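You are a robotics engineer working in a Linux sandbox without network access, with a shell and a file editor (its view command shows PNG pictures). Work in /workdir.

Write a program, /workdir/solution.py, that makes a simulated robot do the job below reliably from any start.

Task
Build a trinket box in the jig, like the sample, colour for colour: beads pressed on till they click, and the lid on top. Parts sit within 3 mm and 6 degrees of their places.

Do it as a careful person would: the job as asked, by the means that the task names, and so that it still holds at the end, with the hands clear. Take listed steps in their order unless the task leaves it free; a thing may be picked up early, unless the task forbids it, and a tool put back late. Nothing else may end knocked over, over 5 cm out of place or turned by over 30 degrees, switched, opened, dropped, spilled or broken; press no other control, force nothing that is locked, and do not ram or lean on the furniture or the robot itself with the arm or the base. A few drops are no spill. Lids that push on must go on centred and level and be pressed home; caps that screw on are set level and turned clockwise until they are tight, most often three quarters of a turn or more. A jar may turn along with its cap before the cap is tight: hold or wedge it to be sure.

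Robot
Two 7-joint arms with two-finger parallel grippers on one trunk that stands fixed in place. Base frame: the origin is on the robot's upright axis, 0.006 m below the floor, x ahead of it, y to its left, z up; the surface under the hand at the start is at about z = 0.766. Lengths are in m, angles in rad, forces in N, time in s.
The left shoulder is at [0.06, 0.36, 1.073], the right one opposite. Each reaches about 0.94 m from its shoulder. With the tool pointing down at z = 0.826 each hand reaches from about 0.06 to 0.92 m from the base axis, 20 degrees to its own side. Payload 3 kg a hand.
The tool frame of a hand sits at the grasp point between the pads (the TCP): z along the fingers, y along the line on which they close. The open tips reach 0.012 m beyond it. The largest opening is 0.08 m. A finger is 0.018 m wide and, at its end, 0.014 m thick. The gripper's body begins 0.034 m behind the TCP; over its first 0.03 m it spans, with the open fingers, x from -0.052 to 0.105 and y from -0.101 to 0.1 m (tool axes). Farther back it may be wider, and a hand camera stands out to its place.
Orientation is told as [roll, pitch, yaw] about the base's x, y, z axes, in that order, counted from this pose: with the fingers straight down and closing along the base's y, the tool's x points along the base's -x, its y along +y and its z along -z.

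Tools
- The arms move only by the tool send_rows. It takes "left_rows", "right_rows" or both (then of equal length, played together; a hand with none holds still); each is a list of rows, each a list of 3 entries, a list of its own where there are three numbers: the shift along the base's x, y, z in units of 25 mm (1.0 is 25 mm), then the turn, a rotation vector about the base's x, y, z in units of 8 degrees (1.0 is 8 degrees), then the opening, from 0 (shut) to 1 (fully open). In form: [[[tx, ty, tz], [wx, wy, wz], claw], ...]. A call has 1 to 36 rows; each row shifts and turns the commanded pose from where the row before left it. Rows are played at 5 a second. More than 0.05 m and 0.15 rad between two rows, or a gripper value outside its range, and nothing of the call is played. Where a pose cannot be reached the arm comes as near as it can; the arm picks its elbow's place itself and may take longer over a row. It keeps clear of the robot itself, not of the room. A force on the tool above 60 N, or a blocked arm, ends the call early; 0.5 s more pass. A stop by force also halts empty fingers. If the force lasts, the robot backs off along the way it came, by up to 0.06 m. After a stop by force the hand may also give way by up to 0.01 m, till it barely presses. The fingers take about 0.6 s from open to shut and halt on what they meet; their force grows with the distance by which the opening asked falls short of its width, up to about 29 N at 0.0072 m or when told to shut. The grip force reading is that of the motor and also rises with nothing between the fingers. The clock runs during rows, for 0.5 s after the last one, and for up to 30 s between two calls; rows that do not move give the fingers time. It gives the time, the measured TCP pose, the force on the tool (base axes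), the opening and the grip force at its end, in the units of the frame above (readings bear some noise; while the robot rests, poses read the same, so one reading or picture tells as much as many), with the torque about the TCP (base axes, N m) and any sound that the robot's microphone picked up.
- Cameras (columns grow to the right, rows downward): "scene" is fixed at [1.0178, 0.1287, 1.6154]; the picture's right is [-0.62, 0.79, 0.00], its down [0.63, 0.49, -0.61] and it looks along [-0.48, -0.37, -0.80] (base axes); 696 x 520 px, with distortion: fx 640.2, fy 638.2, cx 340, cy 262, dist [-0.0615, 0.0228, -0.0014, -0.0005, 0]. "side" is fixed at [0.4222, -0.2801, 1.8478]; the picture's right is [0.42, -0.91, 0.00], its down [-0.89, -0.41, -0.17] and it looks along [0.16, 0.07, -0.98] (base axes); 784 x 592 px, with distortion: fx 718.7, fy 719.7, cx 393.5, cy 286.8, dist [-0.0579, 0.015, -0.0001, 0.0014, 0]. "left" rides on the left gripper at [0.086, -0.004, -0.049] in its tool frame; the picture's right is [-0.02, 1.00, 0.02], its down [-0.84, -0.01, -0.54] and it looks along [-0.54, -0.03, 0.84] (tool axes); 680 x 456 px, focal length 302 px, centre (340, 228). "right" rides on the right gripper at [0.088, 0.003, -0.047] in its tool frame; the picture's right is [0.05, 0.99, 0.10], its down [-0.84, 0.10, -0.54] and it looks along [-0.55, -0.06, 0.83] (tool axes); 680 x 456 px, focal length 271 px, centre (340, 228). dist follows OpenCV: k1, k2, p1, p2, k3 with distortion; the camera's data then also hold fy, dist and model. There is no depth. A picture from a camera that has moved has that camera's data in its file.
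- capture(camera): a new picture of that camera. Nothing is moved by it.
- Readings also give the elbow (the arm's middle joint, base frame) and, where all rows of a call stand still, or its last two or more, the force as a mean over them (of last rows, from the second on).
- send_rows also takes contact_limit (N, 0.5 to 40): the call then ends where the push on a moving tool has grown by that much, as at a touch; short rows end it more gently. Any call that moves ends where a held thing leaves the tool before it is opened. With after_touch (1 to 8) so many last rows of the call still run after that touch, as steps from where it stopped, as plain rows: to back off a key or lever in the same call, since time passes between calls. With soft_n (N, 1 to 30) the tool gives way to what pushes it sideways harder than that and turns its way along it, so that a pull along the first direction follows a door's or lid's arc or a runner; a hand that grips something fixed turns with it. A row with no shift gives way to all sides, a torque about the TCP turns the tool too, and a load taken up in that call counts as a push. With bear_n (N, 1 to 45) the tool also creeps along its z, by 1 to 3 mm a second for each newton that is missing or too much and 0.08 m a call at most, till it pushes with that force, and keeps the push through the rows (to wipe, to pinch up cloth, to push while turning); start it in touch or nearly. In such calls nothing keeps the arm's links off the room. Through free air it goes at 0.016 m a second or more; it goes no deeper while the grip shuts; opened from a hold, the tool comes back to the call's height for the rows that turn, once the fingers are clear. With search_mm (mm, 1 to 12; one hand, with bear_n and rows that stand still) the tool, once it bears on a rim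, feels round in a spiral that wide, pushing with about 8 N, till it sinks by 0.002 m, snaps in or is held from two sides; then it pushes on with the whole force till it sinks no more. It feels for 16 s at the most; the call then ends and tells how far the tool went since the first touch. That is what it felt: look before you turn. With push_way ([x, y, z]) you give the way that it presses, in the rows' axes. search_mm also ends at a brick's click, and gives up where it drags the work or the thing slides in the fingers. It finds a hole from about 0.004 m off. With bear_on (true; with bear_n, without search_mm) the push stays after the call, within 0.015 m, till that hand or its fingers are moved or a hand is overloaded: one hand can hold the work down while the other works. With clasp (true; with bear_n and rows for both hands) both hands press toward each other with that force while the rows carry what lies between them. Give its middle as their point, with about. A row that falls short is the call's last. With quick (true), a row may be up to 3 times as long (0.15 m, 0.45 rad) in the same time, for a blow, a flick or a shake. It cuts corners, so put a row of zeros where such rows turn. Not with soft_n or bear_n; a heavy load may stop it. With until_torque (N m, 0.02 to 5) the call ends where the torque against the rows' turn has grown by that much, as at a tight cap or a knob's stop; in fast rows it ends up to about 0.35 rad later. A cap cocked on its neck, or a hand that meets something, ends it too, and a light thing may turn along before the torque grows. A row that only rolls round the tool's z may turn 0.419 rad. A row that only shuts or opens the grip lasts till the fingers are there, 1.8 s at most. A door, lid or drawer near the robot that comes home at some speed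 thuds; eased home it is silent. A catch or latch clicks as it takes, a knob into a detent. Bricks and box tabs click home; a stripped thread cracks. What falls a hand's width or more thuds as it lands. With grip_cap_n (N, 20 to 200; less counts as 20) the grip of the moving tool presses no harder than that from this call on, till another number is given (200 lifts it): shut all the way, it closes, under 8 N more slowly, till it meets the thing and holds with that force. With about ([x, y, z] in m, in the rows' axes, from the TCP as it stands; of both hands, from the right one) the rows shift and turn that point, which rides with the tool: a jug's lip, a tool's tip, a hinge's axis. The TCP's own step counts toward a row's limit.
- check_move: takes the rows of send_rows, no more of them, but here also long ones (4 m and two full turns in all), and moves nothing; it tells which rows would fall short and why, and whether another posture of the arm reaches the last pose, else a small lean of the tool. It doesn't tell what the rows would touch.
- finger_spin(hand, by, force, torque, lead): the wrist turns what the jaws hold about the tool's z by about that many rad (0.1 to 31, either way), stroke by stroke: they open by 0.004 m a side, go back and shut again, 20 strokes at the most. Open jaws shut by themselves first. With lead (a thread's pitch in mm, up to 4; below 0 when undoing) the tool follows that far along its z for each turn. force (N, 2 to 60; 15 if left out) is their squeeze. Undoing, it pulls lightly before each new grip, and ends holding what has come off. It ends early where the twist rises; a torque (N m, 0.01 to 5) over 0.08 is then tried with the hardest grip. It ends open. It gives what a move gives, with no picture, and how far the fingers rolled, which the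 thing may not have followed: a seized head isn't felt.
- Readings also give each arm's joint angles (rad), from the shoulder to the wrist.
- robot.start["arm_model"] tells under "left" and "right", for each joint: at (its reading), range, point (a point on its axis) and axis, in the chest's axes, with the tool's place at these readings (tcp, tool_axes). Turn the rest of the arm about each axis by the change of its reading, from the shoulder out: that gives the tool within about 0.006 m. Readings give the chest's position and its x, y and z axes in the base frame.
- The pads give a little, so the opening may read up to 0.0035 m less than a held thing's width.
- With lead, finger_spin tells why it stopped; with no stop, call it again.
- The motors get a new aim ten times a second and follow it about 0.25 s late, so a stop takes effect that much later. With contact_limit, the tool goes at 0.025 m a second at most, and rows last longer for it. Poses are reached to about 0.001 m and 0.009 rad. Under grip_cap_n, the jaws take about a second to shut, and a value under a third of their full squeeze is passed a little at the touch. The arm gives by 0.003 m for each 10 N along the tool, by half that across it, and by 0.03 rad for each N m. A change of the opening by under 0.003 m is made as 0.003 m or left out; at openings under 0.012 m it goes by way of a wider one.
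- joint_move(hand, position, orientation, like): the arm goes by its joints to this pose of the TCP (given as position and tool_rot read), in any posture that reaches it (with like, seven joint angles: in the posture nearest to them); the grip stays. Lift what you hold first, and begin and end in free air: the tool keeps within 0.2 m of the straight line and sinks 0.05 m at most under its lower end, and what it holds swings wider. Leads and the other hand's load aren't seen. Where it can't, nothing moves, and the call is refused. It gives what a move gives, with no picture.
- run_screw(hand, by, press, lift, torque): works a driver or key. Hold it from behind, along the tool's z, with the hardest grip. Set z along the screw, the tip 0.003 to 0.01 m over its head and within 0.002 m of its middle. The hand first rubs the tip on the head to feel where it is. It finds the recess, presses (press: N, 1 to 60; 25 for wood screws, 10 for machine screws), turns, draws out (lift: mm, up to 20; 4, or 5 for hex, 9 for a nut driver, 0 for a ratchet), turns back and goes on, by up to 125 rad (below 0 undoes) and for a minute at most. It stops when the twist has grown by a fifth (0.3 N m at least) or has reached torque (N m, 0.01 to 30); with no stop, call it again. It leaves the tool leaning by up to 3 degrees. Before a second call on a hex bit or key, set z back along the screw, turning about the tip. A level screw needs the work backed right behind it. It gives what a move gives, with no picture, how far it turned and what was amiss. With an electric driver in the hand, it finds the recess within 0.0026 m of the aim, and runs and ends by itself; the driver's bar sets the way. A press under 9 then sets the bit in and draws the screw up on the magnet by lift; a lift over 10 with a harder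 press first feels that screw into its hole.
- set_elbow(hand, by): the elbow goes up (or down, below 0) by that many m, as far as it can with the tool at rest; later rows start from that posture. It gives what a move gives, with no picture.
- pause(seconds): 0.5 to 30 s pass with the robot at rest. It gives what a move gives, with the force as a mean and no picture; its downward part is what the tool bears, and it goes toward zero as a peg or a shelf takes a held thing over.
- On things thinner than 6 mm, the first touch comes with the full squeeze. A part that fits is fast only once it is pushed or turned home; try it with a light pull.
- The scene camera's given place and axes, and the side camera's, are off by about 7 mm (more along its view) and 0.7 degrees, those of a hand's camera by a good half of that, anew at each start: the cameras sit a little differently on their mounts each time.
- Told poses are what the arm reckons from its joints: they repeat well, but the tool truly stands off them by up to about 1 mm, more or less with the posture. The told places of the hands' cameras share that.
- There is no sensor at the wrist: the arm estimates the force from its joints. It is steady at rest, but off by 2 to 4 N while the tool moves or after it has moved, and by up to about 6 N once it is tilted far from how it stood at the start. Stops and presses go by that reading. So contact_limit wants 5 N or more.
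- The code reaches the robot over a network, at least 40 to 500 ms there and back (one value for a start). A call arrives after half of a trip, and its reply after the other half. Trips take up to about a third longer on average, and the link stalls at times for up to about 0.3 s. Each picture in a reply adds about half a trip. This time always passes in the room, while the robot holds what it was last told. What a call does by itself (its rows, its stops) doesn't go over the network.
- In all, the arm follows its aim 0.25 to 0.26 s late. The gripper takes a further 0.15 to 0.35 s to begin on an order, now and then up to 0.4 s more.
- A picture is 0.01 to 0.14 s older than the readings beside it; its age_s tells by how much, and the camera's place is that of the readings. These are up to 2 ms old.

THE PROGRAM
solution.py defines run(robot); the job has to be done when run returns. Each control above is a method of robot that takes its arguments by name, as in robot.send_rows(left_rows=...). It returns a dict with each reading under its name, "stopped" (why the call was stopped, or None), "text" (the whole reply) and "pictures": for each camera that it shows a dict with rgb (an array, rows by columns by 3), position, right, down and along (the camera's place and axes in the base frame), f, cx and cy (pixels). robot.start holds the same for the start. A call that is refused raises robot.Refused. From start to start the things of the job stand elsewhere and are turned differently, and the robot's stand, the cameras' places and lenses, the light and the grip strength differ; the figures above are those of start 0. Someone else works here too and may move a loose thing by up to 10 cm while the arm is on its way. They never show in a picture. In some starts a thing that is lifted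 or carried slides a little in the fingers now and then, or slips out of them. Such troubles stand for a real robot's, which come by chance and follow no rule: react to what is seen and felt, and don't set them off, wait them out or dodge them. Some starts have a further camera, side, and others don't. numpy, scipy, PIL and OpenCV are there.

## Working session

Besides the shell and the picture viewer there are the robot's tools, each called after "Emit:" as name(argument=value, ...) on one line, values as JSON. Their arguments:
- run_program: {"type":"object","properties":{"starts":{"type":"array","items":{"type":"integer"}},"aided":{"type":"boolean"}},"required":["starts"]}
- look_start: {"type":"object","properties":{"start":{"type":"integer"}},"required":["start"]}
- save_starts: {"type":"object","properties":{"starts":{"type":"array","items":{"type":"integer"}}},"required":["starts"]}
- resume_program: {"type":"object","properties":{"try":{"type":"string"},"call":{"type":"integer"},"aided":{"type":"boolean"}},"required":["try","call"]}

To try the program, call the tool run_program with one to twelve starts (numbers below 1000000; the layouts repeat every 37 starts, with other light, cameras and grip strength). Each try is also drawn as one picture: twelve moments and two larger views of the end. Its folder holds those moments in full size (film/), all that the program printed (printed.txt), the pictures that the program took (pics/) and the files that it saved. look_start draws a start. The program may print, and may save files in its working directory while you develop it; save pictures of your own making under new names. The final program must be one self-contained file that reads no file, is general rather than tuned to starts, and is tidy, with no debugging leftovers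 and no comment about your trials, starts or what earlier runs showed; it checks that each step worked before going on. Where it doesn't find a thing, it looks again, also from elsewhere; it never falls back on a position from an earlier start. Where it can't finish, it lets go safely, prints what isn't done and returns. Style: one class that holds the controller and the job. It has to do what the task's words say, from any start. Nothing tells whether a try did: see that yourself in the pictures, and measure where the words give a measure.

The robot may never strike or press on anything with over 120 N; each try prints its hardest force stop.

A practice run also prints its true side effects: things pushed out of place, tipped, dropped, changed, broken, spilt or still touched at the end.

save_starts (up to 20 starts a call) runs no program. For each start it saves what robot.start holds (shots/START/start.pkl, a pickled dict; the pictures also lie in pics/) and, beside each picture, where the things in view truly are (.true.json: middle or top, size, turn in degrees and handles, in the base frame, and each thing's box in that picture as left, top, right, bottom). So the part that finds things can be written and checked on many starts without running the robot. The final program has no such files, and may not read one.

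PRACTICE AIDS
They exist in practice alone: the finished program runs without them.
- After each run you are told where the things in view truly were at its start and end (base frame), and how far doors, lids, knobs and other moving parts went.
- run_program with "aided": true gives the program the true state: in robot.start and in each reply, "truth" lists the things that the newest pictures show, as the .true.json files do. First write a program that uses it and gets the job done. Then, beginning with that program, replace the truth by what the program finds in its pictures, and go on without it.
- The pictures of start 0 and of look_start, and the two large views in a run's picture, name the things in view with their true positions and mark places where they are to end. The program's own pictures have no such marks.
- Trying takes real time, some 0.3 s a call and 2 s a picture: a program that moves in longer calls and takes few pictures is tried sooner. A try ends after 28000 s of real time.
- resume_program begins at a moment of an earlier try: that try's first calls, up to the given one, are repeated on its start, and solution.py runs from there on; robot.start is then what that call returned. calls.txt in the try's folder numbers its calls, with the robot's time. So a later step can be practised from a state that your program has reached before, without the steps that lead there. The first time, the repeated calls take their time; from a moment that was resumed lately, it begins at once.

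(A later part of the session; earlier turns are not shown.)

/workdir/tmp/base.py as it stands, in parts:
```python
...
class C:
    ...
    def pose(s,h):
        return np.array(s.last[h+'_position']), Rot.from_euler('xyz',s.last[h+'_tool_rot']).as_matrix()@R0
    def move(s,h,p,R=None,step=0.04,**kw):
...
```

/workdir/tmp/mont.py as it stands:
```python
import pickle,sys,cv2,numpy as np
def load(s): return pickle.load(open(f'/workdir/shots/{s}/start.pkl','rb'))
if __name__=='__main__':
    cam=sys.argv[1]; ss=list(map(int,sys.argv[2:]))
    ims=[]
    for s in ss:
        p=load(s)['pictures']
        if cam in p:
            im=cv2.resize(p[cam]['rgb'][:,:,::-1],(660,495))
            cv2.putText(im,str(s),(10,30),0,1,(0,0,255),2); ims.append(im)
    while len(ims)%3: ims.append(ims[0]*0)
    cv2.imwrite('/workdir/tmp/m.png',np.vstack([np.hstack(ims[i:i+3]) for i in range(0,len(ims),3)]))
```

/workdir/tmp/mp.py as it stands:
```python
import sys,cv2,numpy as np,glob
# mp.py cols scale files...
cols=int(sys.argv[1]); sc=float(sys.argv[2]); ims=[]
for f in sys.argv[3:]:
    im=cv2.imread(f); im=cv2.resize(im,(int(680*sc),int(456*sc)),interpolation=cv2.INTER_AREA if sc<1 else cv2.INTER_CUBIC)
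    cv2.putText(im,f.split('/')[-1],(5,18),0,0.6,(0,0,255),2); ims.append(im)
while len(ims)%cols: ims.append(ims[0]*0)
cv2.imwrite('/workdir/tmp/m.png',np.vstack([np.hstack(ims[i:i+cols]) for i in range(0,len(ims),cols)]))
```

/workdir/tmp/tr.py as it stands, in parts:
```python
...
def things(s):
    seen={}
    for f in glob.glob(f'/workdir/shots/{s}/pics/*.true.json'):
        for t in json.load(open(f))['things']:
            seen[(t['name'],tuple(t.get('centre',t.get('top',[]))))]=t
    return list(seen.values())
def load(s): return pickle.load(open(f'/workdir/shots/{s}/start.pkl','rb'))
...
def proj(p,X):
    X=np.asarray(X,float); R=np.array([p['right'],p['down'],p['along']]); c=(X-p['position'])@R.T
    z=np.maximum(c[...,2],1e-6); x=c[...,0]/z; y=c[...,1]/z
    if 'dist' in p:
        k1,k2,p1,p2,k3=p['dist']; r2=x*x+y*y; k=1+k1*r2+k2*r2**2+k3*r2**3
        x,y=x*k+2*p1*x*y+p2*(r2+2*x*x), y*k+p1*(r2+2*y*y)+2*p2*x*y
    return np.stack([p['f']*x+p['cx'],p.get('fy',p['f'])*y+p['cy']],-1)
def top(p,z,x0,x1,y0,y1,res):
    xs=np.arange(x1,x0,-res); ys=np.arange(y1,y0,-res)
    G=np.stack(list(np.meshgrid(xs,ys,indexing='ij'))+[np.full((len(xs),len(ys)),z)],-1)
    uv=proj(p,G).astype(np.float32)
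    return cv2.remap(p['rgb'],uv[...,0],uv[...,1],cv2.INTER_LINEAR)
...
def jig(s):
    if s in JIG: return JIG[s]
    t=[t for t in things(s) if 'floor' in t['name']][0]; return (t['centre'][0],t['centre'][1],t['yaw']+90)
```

View /workdir/tmp/m.png

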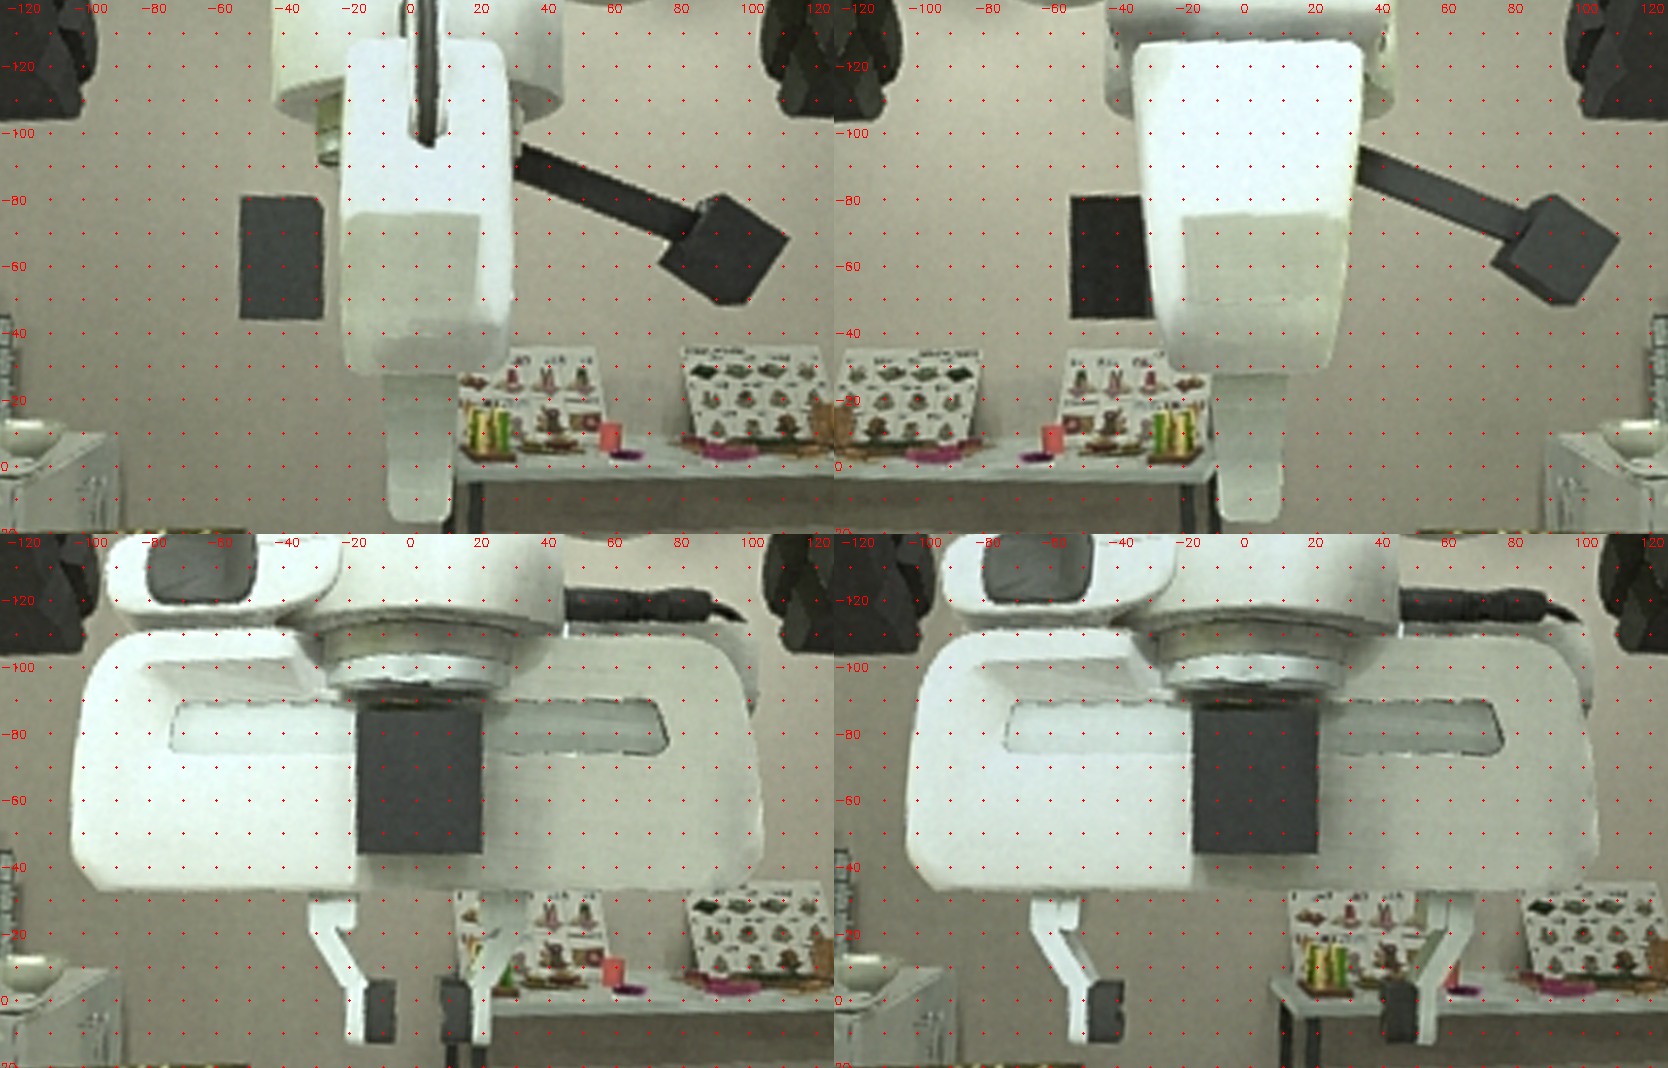

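View /workdir/tmp/m2.png

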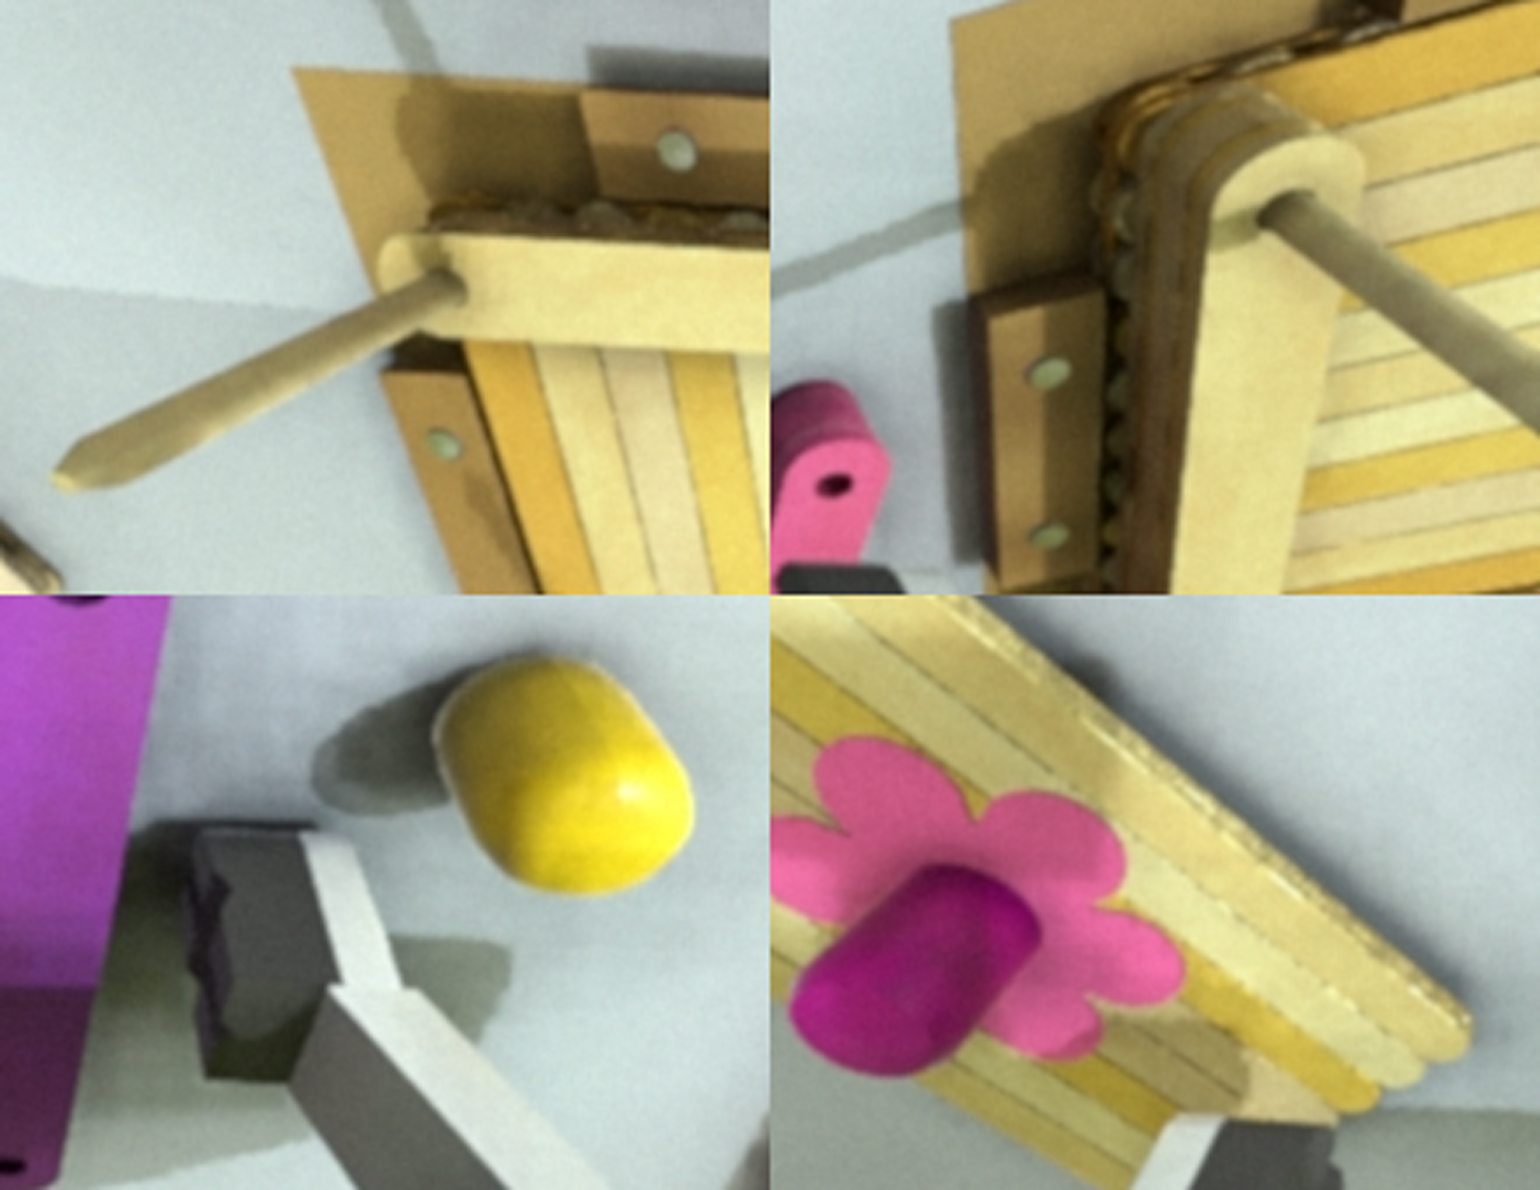

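```bash
cd /workdir/tmp; cat > ba5.py <<'E'
from tr import *
from scipy.spatial.transform import Rotation as Rot
from scipy.optimize import least_squares
L=[o['pictures']['right'] for o in pickle.load(open('../runs/004_start5/log.pkl','rb')) if 'right' in o['pictures']]
H=[]
for t in things(5):
    if 'bar' in t['name']:
        a=np.radians(t['yaw'])
        for sg in (-1,1): H.append(np.array(t['centre'])+[sg*0.048*np.cos(a),sg*0.048*np.sin(a),0.006])
H=np.array(H)
def corr(p,x):
    R=np.array([p['right'],p['down'],p['along']]).T; q=dict(p); q['position']=p['position']+R@x[:3]
    R=R@Rot.from_rotvec(x[3:6]).as_matrix(); q['right'],q['down'],q['along']=R.T; return q
def blobs(p):
    v=p['rgb'].max(2).astype(np.float32); v=cv2.GaussianBlur(v,(0,0),0.7)
    cl=cv2.morphologyEx(v,cv2.MORPH_CLOSE,cv2.getStructuringElement(cv2.MORPH_ELLIPSE,(23,23)))
    m=(v<0.6*cl).astype(np.uint8); n,lab,st,ce=cv2.connectedComponentsWithStats(m)
    return np.array([ce[i] for i in range(1,n) if 12<st[i,4]<330 and st[i,4]>0.55*st[i,2]*st[i,3] and max(st[i,2:4])<2.2*min(st[i,2:4])])
B=[blobs(p) for p in L[:14]]
x=np.zeros(6)
for gate in (14,4,2):
    obs=[]
    for k,p in enumerate(L[:14]):
        uv=proj(corr(p,x),H)
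        for j in range(len(H)):
            d=np.linalg.norm(B[k]-uv[j],axis=1)
            if d.min()<gate: obs.append((k,j,B[k][d.argmin()]))
    H0=H.copy()
    def res(v):
        C=[corr(p,v[:6]) for p in L[:14]]; HH=v[6:].reshape(-1,3)
        return np.r_[np.concatenate([proj(C[k],HH[j])-u for k,j,u in obs]),(HH-H0).ravel()*20]
    r=least_squares(res,np.r_[x,H.ravel()],loss='cauchy',f_scale=0.7,x_scale=0.001); x=r.x[:6]; H=r.x[6:].reshape(-1,3)
    print(len(obs),np.median(abs(r.fun[:2*len(obs)])),x[:3]*1000,np.degrees(x[3:]))
for j in range(0,16,2): print(np.round((H[j]+H[j+1])/2,4),round(np.linalg.norm(H[j]-H[j+1]),5),sum(o[1] in(j,j+1) for o in obs))
pickle.dump([corr(p,x) for p in L],open('c5.pkl','wb'))
E
python3 ba5.py
cat > plane.py <<'E'
from tr import *
def plane(p,O,a,b,ra,rb,res,grid=0.01):
    A,B=np.meshgrid(np.arange(*ra,res),np.arange(*rb,res)); G=O+A[...,None]*np.array(a)+B[...,None]*np.array(b); uv=proj(p,G).astype(np.float32)
    im=cv2.remap(p['rgb'],uv[...,0],uv[...,1],cv2.INTER_CUBIC)[:,:,::-1].copy()
    ga=np.arange(np.ceil(ra[0]/grid),ra[1]/grid)*grid; gb=np.arange(np.ceil(rb[0]/grid),rb[1]/grid)*grid
    for v in ga:
        cv2.putText(im,'%d'%round(v*1000),(int((v-ra[0])/res)-10,12),0,0.4,(255,0,0),1)
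        for w in gb: cv2.circle(im,(round((v-ra[0])/res),round((w-rb[0])/res)),1,(255,0,0),-1)
    for w in gb: cv2.putText(im,'%d'%round(w*1000),(0,int((w-rb[0])/res)+4),0,0.4,(255,0,0),1)
    return im
E
python3 - <<'E'
from plane import *
L=pickle.load(open('c5.pkl','rb')); a=np.radians(5.0); ex=np.array([np.cos(a),np.sin(a),0]); ey=np.array([-np.sin(a),np.cos(a),0])
ims=[plane(L[k],np.array([0.679,-0.148,0.7603+z]),ey,ex,(-0.075,0.075),(-0.075,0.075),0.0002) for k,z in ((5,0.0),(5,0.004),(5,0.016),(17,0.016))]
cv2.imwrite('m.png',np.vstack([np.hstack(ims[:2]),np.hstack(ims[2:])]))
E
```

```text
38 0.07813271269886002 [-6.57281784 -2.73151537 -4.13193394] [-0.3988119   0.51210975 -0.06476721]
50 0.13560233153475565 [-6.42990965 -2.71601196 -4.01831523] [-0.35867594  0.45879606 -0.0702694 ]
50 0.13521261139653973 [-6.4261449  -2.83873714 -3.83035073] [-0.3586959   0.45907567 -0.07029783]
[0.6157 0.099  0.7757] 0.09765 1
[ 0.6268 -0.3411  0.7698] 0.09346 17
[ 0.6684 -0.0049  0.7708] 0.09266 6
[ 0.7752 -0.4173  0.7713] 0.09538 2
[0.5844 0.0627 0.7756] 0.10342 1
[ 0.5626 -0.0759  0.7646] 0.1054 4
[ 0.7209 -0.2522  0.771 ] 0.09417 11
[ 0.6472 -0.0498  0.7705] 0.09277 8
```

View /workdir/tmp/m.png

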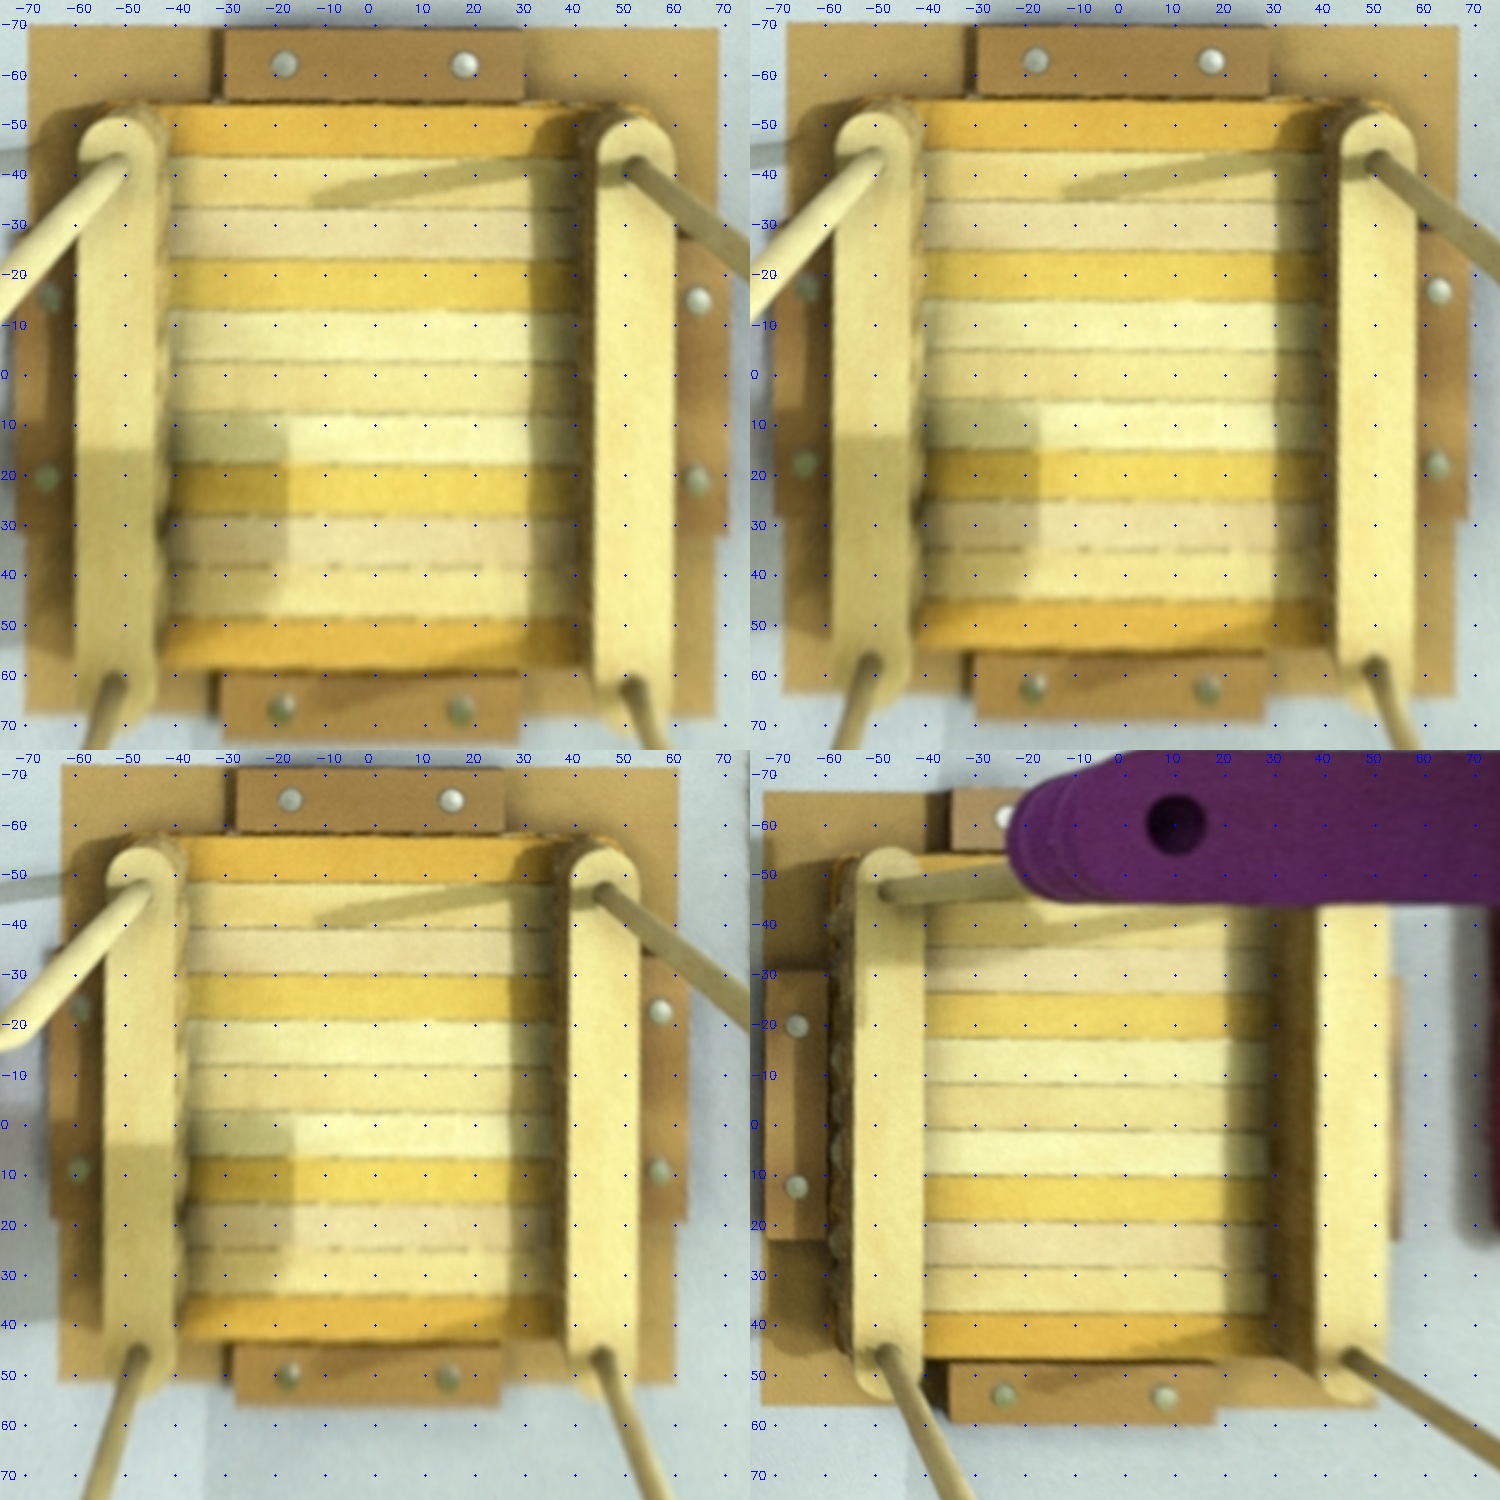

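```bash
cd /workdir
cd tmp; python3 - <<'E'
from tr import *
import matplotlib
E
python3 - <<'E'
from tr import *
def white(im):
    px=im.reshape(-1,3).astype(float); px=px[px.min(1)>20]; px=px[px.sum(1)>np.percentile(px.sum(1),30)][::7]
    l=np.log(px); c=np.c_[l[:,0]-l[:,1],(l[:,0]+l[:,1])/2-l[:,2]]
    H,a,b=np.histogram2d(c[:,0],c[:,1],60,[[-.45,.45]]*2); H=cv2.GaussianBlur(H,(0,0),1); i,j=np.unravel_index(H.argmax(),H.shape)
    return np.median(px[np.hypot(c[:,0]-a[i]-.0075,c[:,1]-b[j]-.0075)<0.04],0)
cv=np.full((900,1600,3),255,np.uint8)
col={'purple':(160,0,120),'plain':(0,120,160),'green':(0,170,0),'pink':(180,100,255),'corner':(0,210,230)}
for s in range(25):
    d=load(s)
    for cam,p in d['pictures'].items():
        w=white(top(p,0.76,0.55,0.95,-0.55,0.15,0.002)); off=0 if cam in('left','right') else 800
        def plot(c,k,r=3):
            l=np.log((c/w+0.06)/1.06); cv2.circle(cv,(int(off+400+300*(l[0]-l[1])),int(620-300*((l[0]+l[1])/2-l[2]))),r,k,-1)
        for t in json.load(open(f'/workdir/shots/{s}/pics/000_{cam}.true.json'))['things']:
            k=t['name'].split()[0]
            if k in col and ('bar' in t['name'] or 'bead' in t['name']):
                u=proj(p,np.array(t['centre'])+[0,0,0.003]).round().astype(int)
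                if 0<u[0]<p['rgb'].shape[1] and 0<u[1]<(290 if off==0 else p['rgb'].shape[0]): plot(p['rgb'][u[1],u[0]],col[k])
                for sg in(-1,1):
                  a=np.radians(t['yaw']+90); u=proj(p,np.array(t['centre'])+[sg*.02*np.cos(a),sg*.02*np.sin(a),0.0]).round().astype(int)
                  if 0<u[0]<p['rgb'].shape[1] and 0<u[1]<(290 if off==0 else p['rgb'].shape[0]): plot(p['rgb'][u[1],u[0]],(0,0,0),1)
for off in(0,800):
    for v in np.arange(-1,2.1,0.5):
        cv2.line(cv,(off,int(620-300*v)),(off+790,int(620-300*v)),(200,200,200),1); cv2.putText(cv,str(v),(off,int(620-300*v)),0,0.5,(0,0,0))
        if v<=1: cv2.line(cv,(int(off+400+300*v),0),(int(off+400+300*v),900),(200,200,200),1); cv2.putText(cv,str(v),(int(off+400+300*v),895),0,0.5,(0,0,0))
cv2.imwrite('m.png',cv)
E
python3 mont.py right 1 2 3 4 6 7 8 9 10 11 12 13; python3 -c "
import cv2; cv2.imwrite('m2.png',cv2.resize(cv2.imread('m.png'),(1500,1330),interpolation=cv2.INTER_AREA))"
```

```text
Traceback (most recent call last):
  File "<stdin>", line 2, in <module>
ModuleNotFoundError: No module named 'matplotlib'
```

View /workdir/tmp/m2.png

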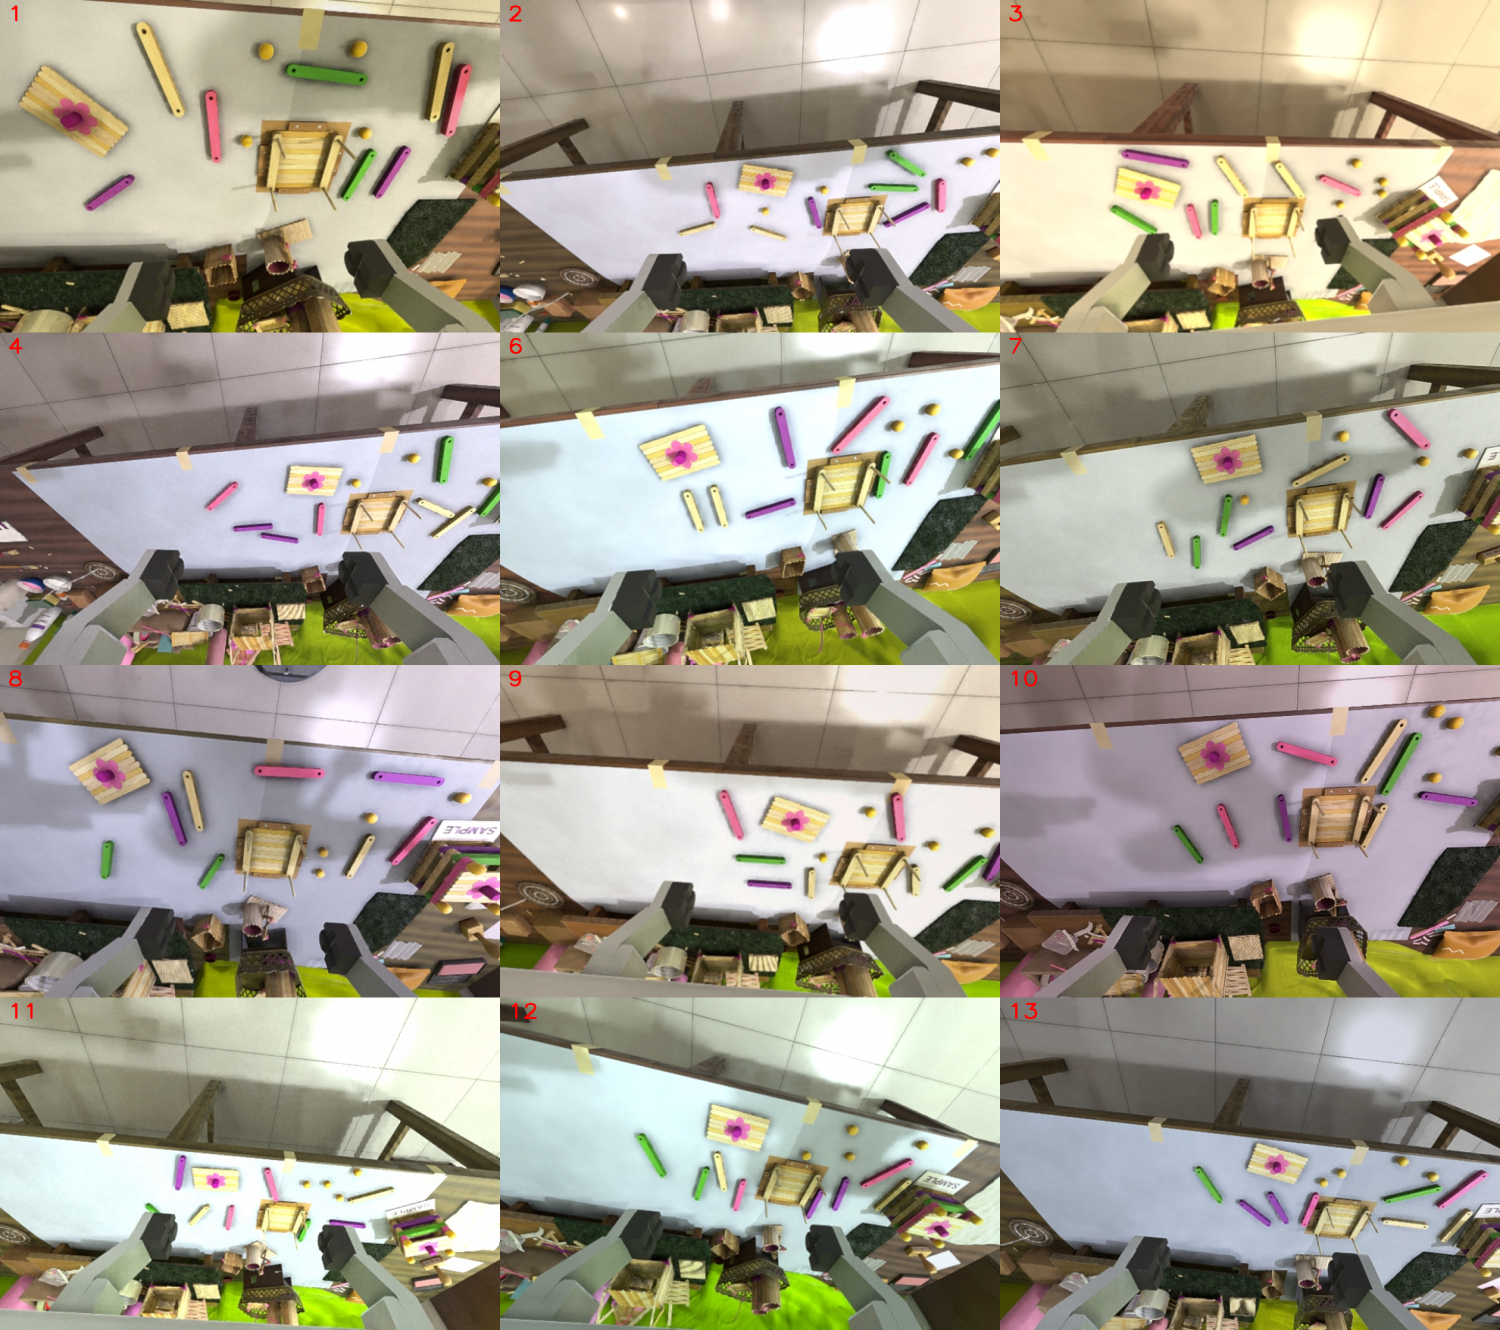

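```bash
cd /workdir/tmp; python3 - <<'E'
from tr import *
from scipy.spatial.transform import Rotation as Rot
def white(im):
    px=im.reshape(-1,3).astype(float); px=px[px.min(1)>20]; px=px[px.sum(1)>np.percentile(px.sum(1),30)][::7]
    l=np.log(px); c=np.c_[l[:,0]-l[:,1],(l[:,0]+l[:,1])/2-l[:,2]]
    H,a,b=np.histogram2d(c[:,0],c[:,1],60,[[-.45,.45]]*2); H=cv2.GaussianBlur(H,(0,0),1); i,j=np.unravel_index(H.argmax(),H.shape)
    return np.median(px[np.hypot(c[:,0]-a[i]-.0075,c[:,1]-b[j]-.0075)<0.04],0)
cv=np.full((900,1600,3),255,np.uint8)
col={'purple':(160,0,120),'plain':(0,120,160),'green':(0,170,0),'pink':(180,100,255),'corner':(0,210,230)}
M=[]
for s in range(25):
    d=load(s)
    for cam,p in d['pictures'].items():
        w=white(top(p,0.76,0.55,0.95,-0.55,0.15,0.002)); off=0 if cam in('left','right') else 800
        if off==0:
            R=Rot.from_euler('xyz',d[cam+'_tool_rot']).as_matrix()@np.diag([-1.,1,-1]); P=np.array(d[cam+'_position'])
            M.append(np.r_[(p['position']-P)@R*1000,np.degrees(np.arcsin((p['along']@R)[:2])),p['f'],proj(p,P+R@[-0.047,0,0.001]),proj(p,P+R@[0.009,0,0.012])])
        def plot(c,k,r=3):
            l=np.log((c/w+0.06)/1.06); cv2.circle(cv,(int(off+400+300*(l[0]-l[1])),int(620-300*((l[0]+l[1])/2-l[2]))),r,k,-1)
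        for t in json.load(open(f'/workdir/shots/{s}/pics/000_{cam}.true.json'))['things']:
            k=t['name'].split()[0]
            if k in col and ('bar' in t['name'] or 'bead' in t['name']):
                u=proj(p,np.array(t['centre'])+[0,0,0.003]).round().astype(int)
                if 8<u[0]<p['rgb'].shape[1]-8 and 8<u[1]<(290 if off==0 else p['rgb'].shape[0]-8):
                    q=p['rgb'][u[1]-7:u[1]+8,u[0]-7:u[0]+8].reshape(-1,3); n=q/w; sat=n.max(1)-n.min(1)
                    plot(np.median(q[sat>=np.percentile(sat,85)],0),col[k])
                    for c in q[sat<=np.percentile(sat,15)][::8]: plot(c,(0,0,0),1)
M=np.array(M); np.set_printoptions(suppress=True,precision=1); print(M.min(0),M.mean(0),M.max(0),M.std(0),sep='\n'); print(np.sort(M[:,7]))
for off in(0,800):
    for v in np.arange(-1,2.1,0.5):
        cv2.line(cv,(off,int(620-300*v)),(off+790,int(620-300*v)),(200,200,200),1); cv2.putText(cv,str(v),(off,int(620-300*v)),0,0.5,(0,0,0))
        if v<=1: cv2.line(cv,(int(off+400+300*v),0),(int(off+400+300*v),900),(200,200,200),1); cv2.putText(cv,str(v),(int(off+400+300*v),895),0,0.5,(0,0,0))
cv2.imwrite('m.png',cv2.resize(cv,None,fx=.75,fy=.75,interpolation=cv2.INTER_AREA))
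E
```

```text
[ 83.   -6.1 -52.5 -38.7  -4.  239.9 306.  374.7 309.8 286.8]
[ 88.6  -0.5 -49.1 -34.8   0.3 268.6 339.  416.2 339.7 314. ]
[ 95.6   6.2 -46.2 -29.2   3.6 301.6 369.2 460.6 369.2 348.6]
[ 3.2  3.5  1.8  2.5  2.2 17.7 15.3 22.4 14.2 15.5]
[374.7 375.3 378.3 380.6 381.4 392.8 394.2 395.  396.6 398.  398.2 399.5
 399.8 400.1 400.6 400.7 400.9 403.2 405.6 406.6 408.9 409.3 410.3 410.9
 413.9 414.9 415.2 416.  418.1 419.7 421.3 422.4 426.7 428.1 432.5 432.7
 432.9 433.  438.4 438.6 441.2 442.6 442.8 442.8 444.5 445.5 451.7 454.4
 455.8 460.6]
```

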